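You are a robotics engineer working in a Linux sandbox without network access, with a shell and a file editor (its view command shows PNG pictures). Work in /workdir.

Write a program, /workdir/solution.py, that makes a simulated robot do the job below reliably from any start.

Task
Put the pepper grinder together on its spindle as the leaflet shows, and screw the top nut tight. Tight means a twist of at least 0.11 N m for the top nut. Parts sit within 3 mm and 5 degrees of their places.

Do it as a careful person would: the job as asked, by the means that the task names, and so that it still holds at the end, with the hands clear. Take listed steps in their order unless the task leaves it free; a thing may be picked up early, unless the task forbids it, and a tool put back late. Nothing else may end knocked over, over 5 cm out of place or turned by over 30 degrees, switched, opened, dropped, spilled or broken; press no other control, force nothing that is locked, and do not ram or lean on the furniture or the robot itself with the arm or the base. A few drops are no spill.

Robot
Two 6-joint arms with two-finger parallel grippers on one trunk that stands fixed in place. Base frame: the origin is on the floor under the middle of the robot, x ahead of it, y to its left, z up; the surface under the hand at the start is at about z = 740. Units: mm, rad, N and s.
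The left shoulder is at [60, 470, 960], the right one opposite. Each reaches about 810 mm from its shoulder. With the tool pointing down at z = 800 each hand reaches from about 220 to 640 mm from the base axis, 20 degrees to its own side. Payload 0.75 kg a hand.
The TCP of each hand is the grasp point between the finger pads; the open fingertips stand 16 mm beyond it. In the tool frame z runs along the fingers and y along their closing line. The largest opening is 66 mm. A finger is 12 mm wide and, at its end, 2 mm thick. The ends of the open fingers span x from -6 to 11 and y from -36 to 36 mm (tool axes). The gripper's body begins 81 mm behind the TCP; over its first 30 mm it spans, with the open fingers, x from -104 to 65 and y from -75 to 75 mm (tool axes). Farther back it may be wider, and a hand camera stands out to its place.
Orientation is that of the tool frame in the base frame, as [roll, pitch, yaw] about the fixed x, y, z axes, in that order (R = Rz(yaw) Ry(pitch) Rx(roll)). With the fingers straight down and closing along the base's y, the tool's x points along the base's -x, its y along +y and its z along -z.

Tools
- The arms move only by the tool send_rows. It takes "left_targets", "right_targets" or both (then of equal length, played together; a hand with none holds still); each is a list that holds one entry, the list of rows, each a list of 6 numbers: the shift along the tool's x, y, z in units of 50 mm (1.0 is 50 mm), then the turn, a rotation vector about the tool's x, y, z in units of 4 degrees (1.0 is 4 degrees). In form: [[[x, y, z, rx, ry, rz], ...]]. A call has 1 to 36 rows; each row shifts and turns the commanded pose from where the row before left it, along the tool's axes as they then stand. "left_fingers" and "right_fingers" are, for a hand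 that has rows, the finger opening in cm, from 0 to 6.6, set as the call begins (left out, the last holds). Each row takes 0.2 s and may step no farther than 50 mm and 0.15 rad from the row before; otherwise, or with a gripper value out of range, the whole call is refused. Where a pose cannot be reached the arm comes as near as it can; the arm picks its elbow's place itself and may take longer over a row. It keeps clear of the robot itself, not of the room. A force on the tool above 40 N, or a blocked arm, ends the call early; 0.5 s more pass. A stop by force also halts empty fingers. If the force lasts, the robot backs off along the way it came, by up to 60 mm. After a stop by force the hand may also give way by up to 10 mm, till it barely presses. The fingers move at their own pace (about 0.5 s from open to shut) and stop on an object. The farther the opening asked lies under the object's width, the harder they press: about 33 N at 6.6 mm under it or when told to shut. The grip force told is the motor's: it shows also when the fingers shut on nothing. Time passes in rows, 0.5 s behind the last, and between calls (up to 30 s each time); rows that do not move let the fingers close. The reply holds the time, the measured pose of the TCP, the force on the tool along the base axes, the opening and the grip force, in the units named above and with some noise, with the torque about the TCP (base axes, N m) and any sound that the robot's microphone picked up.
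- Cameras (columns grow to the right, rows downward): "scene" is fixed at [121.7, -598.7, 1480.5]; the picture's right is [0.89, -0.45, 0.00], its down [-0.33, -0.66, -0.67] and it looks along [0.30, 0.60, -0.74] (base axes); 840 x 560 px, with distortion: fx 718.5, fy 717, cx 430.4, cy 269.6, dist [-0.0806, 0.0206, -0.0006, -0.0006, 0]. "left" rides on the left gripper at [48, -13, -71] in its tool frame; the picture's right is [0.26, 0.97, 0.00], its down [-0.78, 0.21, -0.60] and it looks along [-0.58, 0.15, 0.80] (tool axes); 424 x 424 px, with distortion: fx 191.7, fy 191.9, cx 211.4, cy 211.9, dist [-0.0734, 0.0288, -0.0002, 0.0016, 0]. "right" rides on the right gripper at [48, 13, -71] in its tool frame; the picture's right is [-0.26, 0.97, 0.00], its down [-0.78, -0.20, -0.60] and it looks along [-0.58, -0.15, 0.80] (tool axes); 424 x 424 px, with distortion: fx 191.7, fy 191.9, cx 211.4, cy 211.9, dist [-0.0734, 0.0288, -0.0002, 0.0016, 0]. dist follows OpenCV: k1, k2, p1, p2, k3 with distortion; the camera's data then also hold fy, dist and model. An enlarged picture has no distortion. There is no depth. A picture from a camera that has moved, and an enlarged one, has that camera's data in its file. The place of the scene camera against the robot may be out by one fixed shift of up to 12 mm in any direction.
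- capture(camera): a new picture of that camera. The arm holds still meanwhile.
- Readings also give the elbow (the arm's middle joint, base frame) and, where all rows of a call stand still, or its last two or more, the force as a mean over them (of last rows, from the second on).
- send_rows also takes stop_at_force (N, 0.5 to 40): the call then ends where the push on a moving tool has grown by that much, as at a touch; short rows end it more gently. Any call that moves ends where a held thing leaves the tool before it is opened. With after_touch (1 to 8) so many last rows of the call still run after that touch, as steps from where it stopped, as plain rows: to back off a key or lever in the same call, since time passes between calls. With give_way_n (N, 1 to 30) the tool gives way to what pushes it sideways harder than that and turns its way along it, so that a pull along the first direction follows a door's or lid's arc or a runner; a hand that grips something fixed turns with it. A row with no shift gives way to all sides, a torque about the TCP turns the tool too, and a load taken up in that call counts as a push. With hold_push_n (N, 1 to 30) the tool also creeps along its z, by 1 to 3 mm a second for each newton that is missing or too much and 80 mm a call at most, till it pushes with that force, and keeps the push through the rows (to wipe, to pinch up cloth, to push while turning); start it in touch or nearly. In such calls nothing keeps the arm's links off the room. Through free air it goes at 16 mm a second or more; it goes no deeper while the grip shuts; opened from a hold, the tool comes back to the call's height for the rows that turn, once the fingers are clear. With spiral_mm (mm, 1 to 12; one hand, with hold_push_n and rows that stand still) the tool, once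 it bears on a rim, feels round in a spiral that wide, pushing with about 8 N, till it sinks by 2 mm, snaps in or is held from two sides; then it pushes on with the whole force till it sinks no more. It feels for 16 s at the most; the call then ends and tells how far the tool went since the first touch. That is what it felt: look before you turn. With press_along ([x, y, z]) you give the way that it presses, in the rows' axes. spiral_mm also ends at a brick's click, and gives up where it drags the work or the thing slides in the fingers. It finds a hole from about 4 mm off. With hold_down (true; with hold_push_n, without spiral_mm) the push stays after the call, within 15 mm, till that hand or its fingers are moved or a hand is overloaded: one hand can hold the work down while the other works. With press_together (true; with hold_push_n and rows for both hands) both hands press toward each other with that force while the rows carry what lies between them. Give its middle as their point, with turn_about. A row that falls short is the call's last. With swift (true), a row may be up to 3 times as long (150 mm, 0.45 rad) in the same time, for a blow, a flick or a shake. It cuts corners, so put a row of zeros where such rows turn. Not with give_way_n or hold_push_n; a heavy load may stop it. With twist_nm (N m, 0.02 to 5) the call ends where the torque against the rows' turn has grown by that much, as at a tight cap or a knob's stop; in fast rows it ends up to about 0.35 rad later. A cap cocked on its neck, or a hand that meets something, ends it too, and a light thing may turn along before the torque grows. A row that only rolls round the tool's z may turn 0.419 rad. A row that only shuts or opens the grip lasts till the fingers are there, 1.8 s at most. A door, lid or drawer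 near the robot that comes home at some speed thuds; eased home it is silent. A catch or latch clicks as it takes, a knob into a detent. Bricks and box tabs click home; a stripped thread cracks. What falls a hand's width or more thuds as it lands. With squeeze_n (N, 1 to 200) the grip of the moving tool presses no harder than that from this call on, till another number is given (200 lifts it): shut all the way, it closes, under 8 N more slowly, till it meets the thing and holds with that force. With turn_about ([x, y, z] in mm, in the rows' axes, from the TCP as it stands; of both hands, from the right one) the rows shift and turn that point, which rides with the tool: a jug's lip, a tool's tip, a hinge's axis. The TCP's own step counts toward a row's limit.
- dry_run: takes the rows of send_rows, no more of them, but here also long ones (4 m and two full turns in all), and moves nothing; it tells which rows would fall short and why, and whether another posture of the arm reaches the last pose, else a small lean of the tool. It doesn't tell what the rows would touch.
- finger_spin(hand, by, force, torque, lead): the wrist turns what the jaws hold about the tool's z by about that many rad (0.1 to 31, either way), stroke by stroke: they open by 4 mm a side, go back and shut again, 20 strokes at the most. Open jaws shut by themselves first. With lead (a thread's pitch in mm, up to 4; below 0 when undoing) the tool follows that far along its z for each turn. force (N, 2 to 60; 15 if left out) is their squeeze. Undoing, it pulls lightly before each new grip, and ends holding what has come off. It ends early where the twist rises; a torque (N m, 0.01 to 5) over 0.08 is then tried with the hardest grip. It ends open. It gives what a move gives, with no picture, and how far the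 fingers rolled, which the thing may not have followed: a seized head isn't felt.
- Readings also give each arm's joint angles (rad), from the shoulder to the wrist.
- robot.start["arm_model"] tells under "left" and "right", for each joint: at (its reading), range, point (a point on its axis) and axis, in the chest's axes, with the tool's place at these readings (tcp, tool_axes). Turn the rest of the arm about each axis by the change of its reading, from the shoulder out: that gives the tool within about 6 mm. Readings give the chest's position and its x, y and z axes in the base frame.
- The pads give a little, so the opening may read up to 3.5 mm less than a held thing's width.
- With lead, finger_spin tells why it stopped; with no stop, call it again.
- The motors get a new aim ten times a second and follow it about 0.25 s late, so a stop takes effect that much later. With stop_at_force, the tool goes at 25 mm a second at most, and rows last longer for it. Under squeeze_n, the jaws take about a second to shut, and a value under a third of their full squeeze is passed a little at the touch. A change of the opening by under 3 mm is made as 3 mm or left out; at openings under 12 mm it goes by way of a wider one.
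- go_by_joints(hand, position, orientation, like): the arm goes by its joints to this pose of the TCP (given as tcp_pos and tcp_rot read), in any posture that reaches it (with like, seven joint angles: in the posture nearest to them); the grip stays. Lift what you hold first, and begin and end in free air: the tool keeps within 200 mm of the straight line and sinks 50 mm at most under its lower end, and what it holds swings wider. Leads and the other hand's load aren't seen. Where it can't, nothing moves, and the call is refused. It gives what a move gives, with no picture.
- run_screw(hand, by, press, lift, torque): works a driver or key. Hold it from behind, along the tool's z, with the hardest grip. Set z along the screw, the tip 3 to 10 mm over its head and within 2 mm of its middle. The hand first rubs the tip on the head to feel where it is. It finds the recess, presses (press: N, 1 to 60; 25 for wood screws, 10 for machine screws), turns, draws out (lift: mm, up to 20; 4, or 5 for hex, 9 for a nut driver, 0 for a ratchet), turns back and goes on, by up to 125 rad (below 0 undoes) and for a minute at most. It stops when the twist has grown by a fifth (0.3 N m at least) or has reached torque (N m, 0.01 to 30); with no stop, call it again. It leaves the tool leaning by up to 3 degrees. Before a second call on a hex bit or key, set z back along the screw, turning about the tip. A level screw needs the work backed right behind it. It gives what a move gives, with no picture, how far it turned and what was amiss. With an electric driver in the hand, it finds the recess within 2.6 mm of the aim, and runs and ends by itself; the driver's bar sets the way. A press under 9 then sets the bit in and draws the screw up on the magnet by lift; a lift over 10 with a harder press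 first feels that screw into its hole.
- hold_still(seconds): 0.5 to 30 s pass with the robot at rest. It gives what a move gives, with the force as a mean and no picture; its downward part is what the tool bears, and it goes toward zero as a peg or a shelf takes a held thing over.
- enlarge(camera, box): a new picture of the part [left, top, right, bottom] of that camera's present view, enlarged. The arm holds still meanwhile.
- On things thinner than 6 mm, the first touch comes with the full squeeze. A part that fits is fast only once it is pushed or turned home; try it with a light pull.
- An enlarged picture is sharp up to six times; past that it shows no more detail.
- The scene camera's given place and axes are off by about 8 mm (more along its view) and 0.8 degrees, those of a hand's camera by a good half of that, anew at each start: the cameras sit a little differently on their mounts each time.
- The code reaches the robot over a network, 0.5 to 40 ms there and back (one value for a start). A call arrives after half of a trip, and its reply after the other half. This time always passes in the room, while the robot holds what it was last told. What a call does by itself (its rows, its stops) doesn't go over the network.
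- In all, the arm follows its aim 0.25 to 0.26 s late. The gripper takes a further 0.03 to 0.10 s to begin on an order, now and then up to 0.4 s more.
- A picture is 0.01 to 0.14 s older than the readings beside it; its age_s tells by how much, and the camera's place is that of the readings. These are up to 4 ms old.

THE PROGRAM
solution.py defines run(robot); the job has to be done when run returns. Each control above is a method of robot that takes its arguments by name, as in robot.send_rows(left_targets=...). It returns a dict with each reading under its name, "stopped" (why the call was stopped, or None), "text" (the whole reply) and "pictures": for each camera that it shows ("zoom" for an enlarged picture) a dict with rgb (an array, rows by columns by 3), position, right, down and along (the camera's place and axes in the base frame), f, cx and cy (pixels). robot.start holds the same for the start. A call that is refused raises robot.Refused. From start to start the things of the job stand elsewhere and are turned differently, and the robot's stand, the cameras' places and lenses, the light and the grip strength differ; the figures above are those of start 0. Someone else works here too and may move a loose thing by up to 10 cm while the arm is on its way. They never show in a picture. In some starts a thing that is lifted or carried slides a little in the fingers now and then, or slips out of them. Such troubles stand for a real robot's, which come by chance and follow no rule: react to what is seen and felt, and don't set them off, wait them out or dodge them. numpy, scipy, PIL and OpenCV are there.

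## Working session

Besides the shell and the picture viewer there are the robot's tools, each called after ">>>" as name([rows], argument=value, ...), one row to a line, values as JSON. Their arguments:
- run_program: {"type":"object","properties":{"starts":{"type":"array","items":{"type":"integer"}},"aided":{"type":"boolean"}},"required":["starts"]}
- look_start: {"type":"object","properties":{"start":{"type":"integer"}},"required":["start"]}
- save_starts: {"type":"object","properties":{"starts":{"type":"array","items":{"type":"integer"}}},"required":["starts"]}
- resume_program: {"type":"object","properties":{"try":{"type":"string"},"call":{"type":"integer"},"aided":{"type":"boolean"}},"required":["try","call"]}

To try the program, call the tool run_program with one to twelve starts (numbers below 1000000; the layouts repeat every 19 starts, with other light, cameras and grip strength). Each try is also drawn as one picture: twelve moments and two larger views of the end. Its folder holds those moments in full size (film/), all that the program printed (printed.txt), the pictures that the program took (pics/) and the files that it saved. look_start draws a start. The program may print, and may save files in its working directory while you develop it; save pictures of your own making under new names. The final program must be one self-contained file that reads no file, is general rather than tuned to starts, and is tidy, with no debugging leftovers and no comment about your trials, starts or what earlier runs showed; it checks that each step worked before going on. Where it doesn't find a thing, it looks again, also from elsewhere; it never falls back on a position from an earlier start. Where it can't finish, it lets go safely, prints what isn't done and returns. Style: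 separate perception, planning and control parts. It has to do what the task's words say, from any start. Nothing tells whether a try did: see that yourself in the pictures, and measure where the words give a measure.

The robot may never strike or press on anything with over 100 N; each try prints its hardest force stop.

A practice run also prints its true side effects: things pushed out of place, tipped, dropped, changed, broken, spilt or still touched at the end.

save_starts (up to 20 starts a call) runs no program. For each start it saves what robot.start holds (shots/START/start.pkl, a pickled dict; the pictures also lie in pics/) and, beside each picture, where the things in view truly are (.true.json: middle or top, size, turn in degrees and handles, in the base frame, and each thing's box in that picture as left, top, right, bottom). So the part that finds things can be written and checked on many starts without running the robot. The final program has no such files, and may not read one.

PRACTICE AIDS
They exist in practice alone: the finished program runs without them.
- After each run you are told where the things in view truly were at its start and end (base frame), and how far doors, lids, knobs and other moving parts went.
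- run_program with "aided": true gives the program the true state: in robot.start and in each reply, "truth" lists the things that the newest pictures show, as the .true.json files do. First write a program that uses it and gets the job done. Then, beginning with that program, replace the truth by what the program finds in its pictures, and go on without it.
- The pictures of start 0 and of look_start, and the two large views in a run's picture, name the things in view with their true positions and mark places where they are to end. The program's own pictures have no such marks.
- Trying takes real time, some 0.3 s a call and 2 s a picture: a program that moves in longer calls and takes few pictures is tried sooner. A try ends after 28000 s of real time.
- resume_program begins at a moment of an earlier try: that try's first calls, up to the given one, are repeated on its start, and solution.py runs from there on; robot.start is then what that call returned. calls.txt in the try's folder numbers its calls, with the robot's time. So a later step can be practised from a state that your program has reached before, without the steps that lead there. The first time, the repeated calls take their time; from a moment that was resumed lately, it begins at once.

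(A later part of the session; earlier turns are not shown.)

```bash
cd /workdir; wc -l src/*.py dev/*.py solution.py; cat dev/mk.sh; cat src/g_task.py
```

```text
    88 src/a_head.py
    50 src/a_kin.py
   132 src/b_parts.py
   234 src/c_see.py
   327 src/d_world.py
   351 src/e_plan.py
   123 src/f_arm.py
   395 src/g_task.py
    55 dev/arm.py
    42 dev/armfit.py
    50 dev/base.py
    42 dev/col.py
    24 dev/crops.py
    92 dev/dbg.py
    38 dev/dims.py
    22 dev/e1.py
    24 dev/e2.py
    49 dev/e3.py
    29 dev/e4.py
    17 dev/e5.py
    32 dev/e6.py
    40 dev/e7.py
    44 dev/e8.py
     9 dev/ed.py
    29 dev/fing0.py
    33 dev/fing1.py
    20 dev/hyst.py
    37 dev/kin.py
    17 dev/label.py
    32 dev/lag.py
    18 dev/layouts.py
    17 dev/lib.py
    11 dev/plot.py
    47 dev/pnp.py
    27 dev/prof.py
    32 dev/prof2.py
    14 dev/prof3.py
    20 dev/rect.py
    29 dev/replay.py
    13 dev/sheet.py
    31 dev/showfit.py
    28 dev/step.py
    15 dev/t_ba.py
    25 dev/t_det.py
    38 dev/t_ext.py
    13 dev/t_hold.py
    17 dev/t_mount.py
    15 dev/t_mount2.py
    37 dev/t_mount3.py
    18 dev/t_plan.py
     8 dev/t_search.py
    14 dev/t_side.py
     8 dev/t_survey.py
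   118 dev/vis.py
    19 dev/x1.py
    20 dev/x2.py
    14 dev/x3.py
    17 dev/x4.py
    25 dev/x5.py
    14 dev/x6.py
    50 dev/x7.py
     6 dev/xb.py
     1 dev/xr.py
  1792 solution.py
  5048 total
#!/bin/bash
# mk.sh extra... : solution.py = src + extras
cd /workdir; cat src/*.py "$@" > solution.py; python3 -c "import ast;ast.parse(open('solution.py').read())"; wc -l solution.py


# ======================================================================================
# The job
# ======================================================================================

# x, y (to the hand's own side), z, yaw (likewise) and tilt in degrees
SURVEY = [(340, 330, 1030, 0, 15), (420, 300, 1035, -90, 5), (420, 200, 1035, -150, 0), (390, 0, 1030, -50, 20),
          (380, 100, 1030, -10, 28), (320, 90, 1030, 0, 0), (340, 80, 1030, 70, 0), (330, 150, 970, -20, 35)]
PARKING = (280, 450, 1050, 0, 0)
FREE_STEP, LOADED_STEP = 45.0, 28.0
MIN_FIT = 0.3
TOUCH = 9.0
START_PUSH = 5.0
TIGHT_TWIST = 0.2
LOOSE_GAP, ENGAGED_GAP, SEATED_GAP = 6.0, 4.8, 1.5


def station(side, x, y, z, yaw, tilt):
    sign = SIDES[side]
    return pose(hand_turn(sign * np.radians(yaw), np.radians(tilt)), [x, sign * y, z])


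class Job:
    def __init__(self, robot):
        self.robot = robot
        self.world = World(robot.start)
        self.planner = Planner(self.world)
        self.arms = {side: Arm(robot, side, model) for side, model in self.world.calibration.models.items()}
        self.working = None
        self.held, self.hold = None, None

    def run(self):
        self.survey()
        self.attempt("foot", self.place_foot)
        for name in list(PARTS)[1:]:
            self.attempt(name, lambda: self.fit(name))
        self.attempt("nut", self.tighten)
        self.use(None)

    def attempt(self, name, step):
        for _ in range(8):
            try:
                self.recover()
                return step()
            except Setback as setback:
                print(f"{PARTS[name].title}: {setback}")
        raise Failure(f"the {PARTS[name].title} could not be put in its place")

    def recover(self):
        """Get back to empty hands and a known place for each part."""
        if self.held:
            self.check_grip(self.arms[self.working])
        for name in self.world.missing():
            if name != self.held:
                self.find(name)
        if self.held:
            self.set_down(self.arms[self.working], self.planner.resting_spot(self.working, self.held, self.hold))

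    # ---- moving about and looking

    def use(self, side):
        """Park the arm that has worked unless it is this one, and give this one."""
        if self.working not in (None, side):
            self.go(self.arms[self.working], station(self.working, *PARKING))
        self.working = side
        return self.arms.get(side)

    def go(self, arm, goal, width=None):
        load = transform(self.hold, SOLIDS[self.held].shell()) if self.held else np.zeros((0, 3))
        opening = max(arm.opening, width or 0)
        route = self.planner.route(arm.side, arm.aim, goal, opening, LOADED_STEP if self.held else FREE_STEP, load)
        if not arm.travel(route, width):
            raise Setback(f"the hand was stopped on its way ({arm.reply['stopped']})")

    def survey(self):
        looks = []
        for arm in self.arms.values():
            start = arm.aim
            arm.straight(pose(start[:3, :3], [min(start[0, 3], 300), start[1, 3] + 30 * SIDES[arm.side], 1045]), FREE_STEP)
            arm.travel(self.planner.leg(arm.side, arm.aim, station(arm.side, *PARKING), FREE_STEP), FULL_OPENING)
        for side, arm in self.arms.items():
            for where in SURVEY:
                arm.travel(self.planner.leg(side, arm.aim, station(side, *where), FREE_STEP))
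                view = arm.view()
                looks.append((view, view.search({name: [standing((0, 0))] for name in PARTS}, 0.06)))
            arm.straight(shifted(arm.aim, 70 * UP), FREE_STEP)
            arm.travel(self.planner.leg(side, arm.aim, station(side, *PARKING), FREE_STEP))
        self.world.survey(looks)

    def find(self, name):
        """Look for a part, first round where it was last seen, then all over the table."""
        world = self.world
        spot = world.last_seen.get(name, world.area.mean(0))
        sides = [self.working] if self.held else sorted(SIDES, key=lambda side: side != self.working)
        stops = [(side, tool) for side in sides for tool in self.planner.lookouts(side, spot)]
        stops += [(side, station(side, *where)) for side in sides[::-1] for where in SURVEY]
        fits = []
        for side, tool in stops:
            if self.working:
                arm = self.arms[self.working]
                arm.straight(shifted(arm.aim, max(960 - arm.aim[2, 3], 0) * UP), LOADED_STEP)
            arm = self.use(side)
            self.go(arm, tool, None if self.held else FULL_OPENING)
            fits += world.candidates(arm.view(), name)
            support = [sum(other.score for other in fits if np.linalg.norm(other.place - fit.place) < 6) for fit in fits]
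            if max(support, default=0) > SURE:
                world.places[name] = fits[np.argmax(support)].place
                return
        raise Failure(f"the {PARTS[name].title} was not found")

    def look_at(self, view, name):
        """Where the loose part stands exactly."""
        world = self.world
        fit = view.locate(shape(name), world.places[name], 8, world.bodies(name))
        if fit.score < MIN_FIT:
            world.forget(name)
            raise Setback("it is not where it was")
        world.note(view, name, fit.place)
        world.calibration.add(view, world.marks[name], inverse(view.camera) @ fit.place, mark_height(name))
        for other in world.gone(view):
            if view.locate(shape(other), world.places[other], 5, world.bodies(other)).score < MIN_FIT:
                world.forget(other)
                raise Setback(f"the {PARTS[other].title} is not where it was")
        return fit.place

    # ---- picking up and putting down

    def pick(self, name, grasp):
        arm, pad = self.use(grasp.side), pad_point(name)
        self.go(arm, shifted(grasp.tool, hover_height(name) * UP), open_width(name))
        arm.correct(1.0)
        place = self.look_at(arm.view(), name)
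        self.take(arm, name, place, grasp.tool[:3, :3])
        self.world.forget(name)
        arm.straight(shifted(arm.aim, 40 * UP), 8)
        self.measure_hold(arm.view())
        return arm

    def take(self, arm, name, place, rotation):
        """Come down on a part that has just been seen at this place, and grip it."""
        goal = grip_poses(name, place, rotation)
        arm.straight(shifted(goal, 8 * UP), 12)
        arm.correct(1.0)
        if arm.settle(goal, pad_point(name), 14, 0.7 if name == "nut" else 1.0):
            arm.fingers(0)
            if grips(arm.opening, name):
                self.held, self.hold = name, between_pads(name, inverse(arm.tool) @ place)
                return
            arm.fingers(open_width(name))
        arm.straight(shifted(goal, hover_height(name) * UP), 20)
        raise Setback("the fingers did not get hold of it")

    def check_grip(self, arm):
        if not grips(arm.opening, self.held):
            self.world.last_seen[self.held] = arm.tool[:2, 3]
            self.held = None
            raise Setback("it slipped out of the fingers")

    def measure_hold(self, view):
        """Find how the part sits in the fingers."""
        self.check_grip(self.arms[view.side])
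        fit = view.locate_held(self.held, self.hold)
        if fit.score < MIN_FIT:
            raise Setback("it is not seen in the fingers")
        self.hold = fit.place

    def upright(self, rotation, bottom):
        return upright_pose(self.hold, rotation, bottom)

    def place_foot(self):
        move = self.planner.work_spot()
        if move:
            self.carry("foot", *move)

    def carry(self, name, spot, grasp):
        self.set_down(self.pick(name, grasp), spot)

    def set_down(self, arm, spot):
        name = self.held
        grasp = self.planner.on_table(arm.side, name, self.hold, spot, self.world.bodies())
        if np.isinf(grasp.cost):
            raise Setback("the hand cannot put it there with this grip")
        rotation = grasp.tool[:3, :3]
        self.go(arm, shifted(grasp.tool, 40 * UP))
        arm.correct(1.0)
        self.measure_hold(arm.view())
        goal = self.upright(rotation, spot[:3, 3])
        arm.straight(shifted(goal, 10 * UP), 10)
        arm.correct(1.0)
        arm.settle(shifted(goal, 3 * UP), self.hold[:3, 3], 12, 2.0)
        arm.straight(shifted(goal, -2 * UP), 2)
        self.world.places[name] = standing(transform(arm.tool, self.hold[:3, 3]))
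        self.let_go(arm, hover_height(name) + 10)
        self.look_at(arm.view(), name)

    def let_go(self, arm, rise):
        arm.fingers(open_width(self.held))
        self.held = None
        arm.straight(shifted(arm.aim, rise * UP), 15)

    # ---- threading parts onto the spindle

    def fit(self, name):
        world, planner = self.world, self.planner
        if np.isinf(planner.next_grasp(name, world.places[name]).cost):
            self.carry(name, *planner.relay(name))
        grasp = planner.next_grasp(name, world.places[name])
        if np.isinf(grasp.cost):
            raise Setback("it cannot be fitted from where it stands")
        arm = self.pick(name, grasp)
        grasp = planner.on_spindle(arm.side, name, self.hold, world.places["foot"], world.bodies("foot", *world.stack))
        if np.isinf(grasp.cost):
            raise Setback("the hand cannot thread it with this grip")
        rotation = grasp.tool[:3, :3]
        for _ in range(4):
            tip = self.sight_tip(arm, rotation)
            if self.enter(arm, rotation, tip):
                break
        else:
            raise Setback("it did not go onto the spindle")
        if name == "nut":
            self.stroke(arm, LOOSE_GAP, True)
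        else:
            self.lower(arm, rotation, tip)
        world.stack.append(name)
        self.let_go(arm, tip[2] + 45 - arm.aim[2, 3])
        if name != "nut":
            self.check_seat(arm.view(), name)

    def sight_grinder(self, view, load=()):
        """Bring the grinder's place up to date. False if it is not seen."""
        world, mark = self.world, self.world.landmark()
        others = [*load, *world.bodies(mark, "foot"), (SPINDLE_ROD, world.places["foot"])]
        fit = view.locate(shape(mark), world.seat(mark), 10, others)
        if fit.score > MIN_FIT:
            world.places["foot"] = pose(position=fit.place[:3, 3] - PARTS[mark].seat * UP)
        return fit.score > MIN_FIT

    def sight_tip(self, arm, rotation):
        """Where the spindle's tip is, from a look at it from either side."""
        world, name = self.world, self.held
        sights = []
        for tool in self.planner.tip_looks(arm.side, name, self.hold, self.upright(
                rotation, world.places["foot"][:3, 3] + SPINDLE_TOP * UP)):
            self.go(arm, tool)
            view = arm.view()
            self.measure_hold(view)
            if name == "nut" and not on_wrist_axis(self.hold):
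                raise Setback("it sits askew in the fingers")
            load = [(SOLIDS[name], view.tool @ self.hold)]
            seen = self.sight_grinder(view, load)
            end = view.locate(SPINDLE_END, world.places["foot"], 4, load + world.bodies("foot"), depth=1.0)
            if end.score < MIN_FIT:
                if not seen:
                    world.forget("foot")
                raise Setback("the spindle's tip is not seen")
            sights.append((view.camera[:3, 3], transform(end.place, SPINDLE_TOP * UP)))
        tip = crossing(sights)
        world.places["foot"] = standing(tip)
        return tip

    def enter(self, arm, rotation, tip):
        """Set the held part over the tip and push it on a little way."""
        name = self.held
        arm.follow([self.upright(rotation, tip + height * UP) for height in (25, 25, 25, 18, 12, 10)])
        arm.correct(1.0)
        for _ in range(3):
            bottom = self.hold[:3, 3]
            if not arm.settle(self.upright(rotation, tip + 2 * UP), bottom, 16, 0.5 if SOLIDS[name].r[0] < 5 else 2):
                return False
            self.measure_hold(arm.view())
            if np.linalg.norm(self.hold[:2, 3] - bottom[:2]) < 0.6:
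                break
        for depth in np.arange(1, 22, 2.0):
            arm.straight(self.upright(rotation, tip - depth * UP), 2)
            reached = tip[2] - transform(arm.tool, bottom)[2]
            if reached > 6 or arm.push > TOUCH:
                break
        if reached > (2.5 if name == "nut" else 6):
            return True
        arm.straight(self.upright(rotation, tip + 25 * UP), 10)
        return False

    def lower(self, arm, rotation, tip):
        """Follow the spindle down as far as the hand can."""
        name, bottom = self.held, self.hold[:3, 3]
        low = tip[2] - SPINDLE_TOP + self.planner.stop_height(arm.side, name, self.hold)
        for _ in range(30):
            arm.correct(0.6)
            height = transform(arm.aim, bottom)[2]
            if transform(arm.tool, bottom)[2] < low + 1.5 or arm.push > TOUCH:
                break
            arm.straight(self.upright(rotation, np.r_[tip[:2], max(height - 15, low)]), 5)

    def check_seat(self, view, name):
        world = self.world
        fit = view.locate(SOLIDS[name], world.seat(name), 4, world.bodies(name))

    # ---- the nut

    def tighten(self):
        """Run the nut down with one hand, stroke by stroke, while the other holds the barrel."""
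        turning, steadying = self.planner.tightening(self.world.places["foot"])
        arm, holder = self.use(turning.side), self.arms[steadying.side]
        self.go(arm, shifted(turning.tool, hover_height("nut") * UP), open_width("nut"))
        gaps = [self.sight_nut(arm.view(), LOOSE_GAP / 2, 6)[1]]
        try:
            self.steady(holder, steadying.tool)
            tight = False
            for _ in range(14):
                place, gap = self.sight_nut(arm.view(), gaps[-1], 3)
                if tight and gap < SEATED_GAP:
                    return
                gaps.append(gap)
                self.take(arm, "nut", place, turn_onto(arm.tool[:3, 2], -UP) @ arm.tool[:3, :3])
                stalled = len(gaps) > 3 and gaps[-3] - gap < 0.6
                tight = self.stroke(arm, gap, gap > ENGAGED_GAP or (stalled and gap > SEATED_GAP))
                self.let_go(arm, 32)
                arm.roll_to(-ROLL_SPAN, 0.41)
            raise Failure("the top nut did not come tight")
        finally:
            self.withdraw(holder)

    def sight_nut(self, view, gap, reach):
        """The nut's place on the spindle, and how far it is over its seat."""
        world, nut = self.world, SOLIDS["nut"]
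        if not self.sight_grinder(view, [(nut, shifted(world.seat("nut"), gap * UP))]):
            raise Setback("the grinder is not seen")
        fit = view.locate(nut, shifted(world.seat("nut"), gap * UP), reach, depth=reach / 2)
        if fit.score < MIN_FIT:
            raise Setback("it is not seen on the spindle")
        return fit.place, fit.place[2, 3] - world.seat("nut")[2, 3]

    def steady(self, holder, tool):
        """Grip the barrel from the side."""
        holder.travel(self.planner.swing(holder.side, holder.aim, backed_off(tool)), FULL_OPENING)
        holder.correct(1.0)
        fit = holder.view().locate(GRINDER, self.world.places["foot"], 10, depth=5.0, tilt=0.03)
        if fit.score < MIN_FIT:
            raise Setback("the other hand does not see the barrel")
        goal = steady_poses(fit.place, turn_onto(UP, fit.place[:3, 2]) @ tool[:3, :3])
        for stop in (backed_off(goal), goal):
            holder.straight(stop, 10)
            holder.correct(1.0)
        if holder.settle(goal, STEADY_PAD, 10, 1.0):
            holder.fingers(0)
        if not grips(holder.opening, "barrel", STEADY_HEIGHT - PARTS["barrel"].seat):
            raise Setback("the other hand did not get hold of the barrel")

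    def withdraw(self, holder):
        holder.fingers(FULL_OPENING)
        holder.straight(backed_off(holder.aim), 15)
        holder.travel(self.planner.swing(holder.side, holder.aim, station(holder.side, *PARKING)))

    def stroke(self, arm, gap, pushing):
        """Turn the held nut as far as the wrist goes. True if it has come tight."""
        if pushing:
            arm.bear_down(START_PUSH)
            arm.roll_to(ROLL_SPAN, 0.3, hold_push_n=START_PUSH, twist_nm=TIGHT_TWIST)
            arm.ease_off()
            return False
        twists = [0.0]
        while arm.roll < ROLL_SPAN - 0.05:
            if not arm.roll_to(min(arm.roll + (0.3 if gap < SEATED_GAP else 1.8), ROLL_SPAN), 0.2):
                return False
            twists.append(arm.twist)
            if min(twists[-2:]) > TIGHT_TWIST:
                return True
        return False


def grips(opening, name, height=None):
    """Whether shut fingers at this opening have the part between them; the pads give a little."""
    solid = SOLIDS[name]
    width = grip_width(name) if height is None else 2 * solid.r[np.abs(solid.z - height) < 15].max()
    return -4.8 < opening - width < 3


def on_wrist_axis(hold):
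    return np.hypot(*hold[:2, 3]) < 2.0 and np.hypot(*hold[:2, 2]) < 0.06 and hold[2, 3] < 26


def between_pads(name, hold):
    """A part's pose in the tool frame once the pads have centred it and set it square to them."""
    grip = transform(hold, PARTS[name].grip * UP) * [1, 0, 1]
    rotation = turn_onto(hold[:3, 2], unit(hold[:3, 2] * [1, 0, 1])) @ hold[:3, :3]
    return pose(rotation, grip - PARTS[name].grip * rotation[:, 2])


def run(robot):
    try:
        Job(robot).run()
    except Failure as failure:
        print("Not done:", failure)
```

```bash
cd /workdir; cat dev/dbg.py; cat src/f_arm.py
```

```text
# ---- development only
import pickle, time, sys, traceback
np.set_printoptions(precision=2, suppress=True, linewidth=220)
LOG = []; FITS = []; TAG = ['']; OUT = open('out.txt', 'w'); TRUTH = {}; NCALL = [0]; KEEP = True
_N={'pepper grinder foot':'foot','cone burr':'cone','ring burr':'ring','spindle bush':'bush','pepper grinder barrel':'barrel','spindle guide':'guide','pepper grinder head':'head','brass collar':'collar','top nut':'nut'}
def say(*a): print(NCALL[0], *a, file=OUT, flush=True)
class Tap:
    def __init__(s, robot):
        s._r = robot; s.start = robot.start; s.Refused = robot.Refused
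    def __getattr__(s, name):
        f = getattr(s._r, name)
        def call(**kw):
            r = f(**kw); NCALL[0] += 1
            TRUTH.update({_N[t['name']]: t for t in r.get('truth', []) or [] if t['name'] in _N})
            o = dict(r)
            o['pictures'] = {c: {k: (cv2.imencode('.png', v)[1] if k == 'rgb' else v) for k, v in p.items()} for c, p in r.get('pictures', {}).items()}
            LOG.append(dict(name=name, kw=kw, r=o, tag=TAG[-1]))
            if r.get('stopped'): say('   STOPPED', name, r['stopped'])
            for l in r['text'].split('\n'):
                if 'sound' in l or 'heard' in l: say('   ', l)
            return r
        return call
def tru(n):
    t = TRUTH.get(n); return t and (t['centre'], t['tilt'])
def wrap(cls, name, after=None, tag=True):
    f = getattr(cls, name)
    def g(self, *a, **k):
        if tag: TAG.append(name)
        try: r = f(self, *a, **k)
        finally:
            if tag: TAG.pop()
        if after: after(self, r, *a, **k)
        return r
    setattr(cls, name, g)
def sname(so): return next((n for n, s in [*SOLIDS.items(), ('base', BARE_FOOT), ('tip', SPINDLE_END), ('all', GRINDER)] if s is so), '?')
def deg(a): return np.degrees(a)
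def _loc(v, f, so, place, reach, others=(), **k):
    c = UP * (167 if so is SPINDLE_END else so.height / 2)
    say('    locate', TAG[-1], sname(so), '%.2f' % f.score, transform(f.place, c), 'd', transform(f.place, c) - transform(place, c), 'tilt %.1f' % deg(angle_between(f.place[:3, 2], place[:3, 2])))
    FITS.append(dict(call=len(LOG), n=NCALL[0], tag=TAG[-1], name=sname(so), score=f.score, guess=inverse(v.camera) @ place, fit=inverse(v.camera) @ f.place, camera=v.camera, mount=v.model.mount, opening=v.opening, others=[(sname(s), inverse(v.camera) @ p) for s, p in others]))
wrap(View, 'locate', _loc, False)
def _fol(a, r, tools, *x, **k):
    say('      %s %s rows %d' % (a.side[0], TAG[-1], len(tools)), a.tool[:3, 3], 'miss', a.tool[:3, 3] - tools[-1][:3, 3], deg(turn_vector(a.tool[:3, :3] @ tools[-1][:3, :3].T)).round(1), 'F', np.array(a.reply[a.side + '_contact_force']).round(), 'op', a.opening)
wrap(Arm, 'follow', _fol, False)
wrap(Arm, 'settle')
def _rl(a, r, *x, **k):
    say('    ROLL' if len(x) > 1 else '    BEAR', x, k, 'q5 %.2f' % a.angles[5], a.tool[:3, 3], 'F', a.reply[a.side + '_contact_force'], 'T', a.reply[a.side + '_torque'], 'op', a.opening, a.reply[a.side + '_finger_force'])
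wrap(Arm, 'roll_to', _rl); wrap(Arm, 'bear_down', _rl); wrap(Arm, 'ease_off')
wrap(Job, 'sight_grinder', lambda j, r, *a: say('      true', *[(n, *[int(c) for c in TRUTH[n]['centre']], int(TRUTH[n]['yaw']), TRUTH[n]['tilt']) for n in ('foot', 'nut') if n in TRUTH]), False)
def _surv(j, r):
    say('survey', {n: p[:2, 3].round() for n, p in j.world.places.items()}, 'wall', j.world.wall)
    for s, m in j.world.calibration.models.items(): say(s, deg(m.errors[:6]), m.errors[6:9])
wrap(Job, 'survey', _surv)
wrap(Job, 'pick', lambda j, r, n, g: say('PICKED', n, g.side, 'tilt %.0f yaw %.0f' % (deg(np.arccos(-g.tool[2, 2])), deg(np.arctan2(-g.tool[0, 1], g.tool[1, 1]))), 'grip at', transform(j.hold, PARTS[n].grip * UP), 'axis', j.hold[:3, 2], tru(n)))
wrap(Job, 'measure_hold', lambda j, r, v: say('    hold', transform(j.hold, PARTS[j.held].grip * UP), deg(np.arctan2(j.hold[:2, 2], -j.hold[2, 2]))))
wrap(Job, 'sight_tip', lambda j, r, *a: say('  TIP', r, tru('foot')))
wrap(Job, 'enter', lambda j, r, *a: say('  ENTER', j.held, r))
wrap(Job, 'check_seat', lambda j, r, v, n: say('SEAT', n, tru(n), tru('foot')))
for n in ('lower', 'set_down', 'look_at', 'go', 'let_go', 'take', 'steady', 'withdraw'): wrap(Job, n)
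wrap(Job, 'find', lambda j, r, n: say('FOUND', n, j.world.places[n][:3, 3], j.world.places[n][:3, 2], tru(n)))
wrap(Job, 'sight_nut', lambda j, r, *a: say('  GAP %.1f' % r[1], 'rel', 'nut' in TRUTH and 'foot' in TRUTH and (TRUTH['nut']['yaw'] - TRUTH['foot']['yaw']) % 360))
wrap(Job, 'stroke', lambda j, r, a, *x: say('  STROKE', x, r))
wrap(Job, 'tighten', lambda j, r: print('DONE'))
def snap(j, what):
    w = j.world; c = w.calibration
    pickle.dump(dict(what=what, models={s: (m.errors, m.seen_tcp) for s, m in c.models.items()}, cal=(c.marks, [tuple(x) for x in c.sightings]),
        world={k: v for k, v in vars(w).items() if k != 'calibration'},
        arms={s: {k: v for k, v in vars(a).items() if k not in ('robot', 'model', 'reply')} for s, a in j.arms.items()},
        job={k: v for k, v in vars(j).items() if k not in ('robot', 'world', 'planner', 'arms')}), open('snap_%d.pkl' % NCALL[0], 'wb'))
    say('SNAP', what[0])
def restore(robot, run, call):
    D = pickle.load(open('/workdir/runs/%s/log.pkl' % run, 'rb')); S = pickle.load(open('/workdir/runs/%s/snap_%d.pkl' % (run, call), 'rb'))
    robot.start = D['start']; j = Job(robot); c = j.world.calibration; NCALL[0] = call
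    for s, m in c.models.items(): m.errors, m.seen_tcp = S['models'][s]
    c.marks, c.sightings = S['cal'][0], [Sighting(*x) for x in S['cal'][1]]
    vars(j.world).update(S['world']); vars(j).update(S['job'])
    for s, a in j.arms.items(): vars(a).update(S['arms'][s])
    return j, S['what']
def before(name, what):
    f = getattr(Job, name)
    def g(j, *a): snap(j, what(*a)); return f(j, *a)
    setattr(Job, name, g)
before('attempt', lambda n, *a: (n,))
_run = run
def run(robot):
    robot = Tap(robot); _print = print
    globals()['print'] = lambda *a, **k: _print(*a, **k) if 'file' in k else (say('PRINT', *a), _print(*a))
    try: globals().get('experiment', _run)(robot)
    except Exception: say(traceback.format_exc()); _print(traceback.format_exc()[-300:])
    finally: pickle.dump(dict(start=robot.start, log=LOG, fits=FITS), open('log.pkl', 'wb'))


# ======================================================================================
# Control
# ======================================================================================

ROW_SHIFT, ROW_TURN, MAX_ROWS = 50.0, np.radians(4), 36


class Arm:
    """Moves one hand to true poses, making up for the joints' offsets, sag and friction."""

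    def __init__(self, robot, side, model):
        self.robot, self.side, self.model = robot, side, model
        self.read(robot.start)
        self.command, self.trim = self.reading, np.zeros(6)

    def read(self, reply):
        self.reply = reply
        self.reading = shifted(reported_pose(reply, self.side), self.model.reading_offset)
        self.angles = self.model.kinematics.angles(self.reading)
        self.opening = reply[self.side + "_opening"]
        self.push = reply[self.side + "_contact_force"][2]
        self.twist = -self.reading[:3, 2] @ reply[self.side + "_torque"]

    @property
    def tool(self):
        """Where the hand is."""
        return self.model.tool(self.angles)

    @property
    def aim(self):
        """Where the hand was last sent."""
        return self.model.tool(self.model.kinematics.angles(self.command) - self.trim)

    def view(self):
        view = View(self.robot, self.side, self.model, self.opening)
        self.angles = view.angles
        return view

    def follow(self, tools, width=None, **options):
        """Pass through these poses, one to a row. False if the robot stopped on the way."""
        commands = [self.command]
        for command in self.model.kinematics.tool(self.model.motor_angles(np.array(tools)) + self.trim):
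            step = inverse(commands[-1]) @ command
            count = int(max(np.linalg.norm(step[:3, 3]) / 48, np.linalg.norm(turn_vector(step[:3, :3])) / 0.145)) + 1
            commands.extend(between(commands[-1], command, np.arange(1, count + 1) / count))
        return self.send(inverse(np.array(commands[:-1])) @ np.array(commands[1:]), width, **options)

    def send(self, steps, width=None, **options):
        """Make these steps, each in the tool's axes. False if the robot stopped on the way."""
        shifts, turns = steps[:, :3, 3], turn_vector(steps[:, :3, :3])
        rows = np.c_[shifts / ROW_SHIFT, turns / ROW_TURN].tolist()
        if width is not None:
            options[self.side + "_fingers"] = width / 10
        for first in range(0, len(rows), MAX_ROWS):
            self.read(self.robot.send_rows(**{self.side + "_targets": [rows[first:first + MAX_ROWS]]}, **options))
            if self.reply["stopped"]:
                self.take_stand()
                return False
        for step in pose(turn(turns), shifts):
            self.command = self.command @ step
        return True

    def take_stand(self):
        """Go on from where the hand stands, after the robot has changed its command by itself."""
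        self.command, self.trim = self.reading, np.zeros(6)

    @property
    def roll(self):
        """The angle to which the last joint was last sent."""
        return self.model.kinematics.angles(self.command)[5]

    def roll_to(self, angle, step, **options):
        """Turn the last joint alone."""
        swing = angle - self.roll
        count = int(abs(swing) / step) + 1
        return self.send(pose(turn(np.full((count, 1), swing / count) * UP)), **options)

    def bear_down(self, force):
        down = -self.reading[2, :3]
        self.send(pose(position=np.zeros((8, 3))), hold_push_n=force, press_along=down.tolist())

    def ease_off(self):
        """Take back a push until only the joints' friction is left of it."""
        self.take_stand()
        for _ in range(12):
            if self.push < 4:
                break
            self.straight(shifted(self.aim, np.clip(self.push / 4, 1.5, 5) * UP), 2)
        self.take_stand()

    def travel(self, tools, width=None):
        """Follow a route and come to rest gently."""
        before = tools[-2] if len(tools) > 1 else self.aim
        self.trim = np.zeros(6)
        return self.follow([*tools[:-1], *between(before, tools[-1], [0.6, 0.9, 1.0])], width)

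    def straight(self, goal, step, **options):
        start = self.aim
        count = int(np.linalg.norm(goal[:3, 3] - start[:3, 3]) / step) + 1
        return self.follow(between(start, goal, np.arange(1, count + 1) / count), **options)

    def fingers(self, width, **options):
        self.follow([self.aim] * 2, width, **options)

    def correct(self, gain):
        """Learn from how far the hand has come to rest off its aim."""
        self.trim += gain * (self.model.motor_angles(self.aim) - self.angles)

    def settle(self, goal, point, rise, tolerance, tries=8):
        """Come down on the goal until this point of the tool frame is there, each time making up for the last miss.

        Small corrections would stick in the joints' friction; a fresh approach repeats well.
        """
        for attempt in range(tries):
            if not self.follow([shifted(goal, share * rise * UP) for share in (1, 1, 0.6, 0.25, 0)]):
                return False
            miss = transform(self.tool, point) - transform(goal, point)
            if np.hypot(*miss[:2]) < tolerance * (1 + attempt / tries) and abs(miss[2]) < 1.0 + attempt / tries:
                return True
            self.correct(1.0 if attempt == 0 else 0.6)
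        return np.hypot(*miss[:2]) < 3 * tolerance
```

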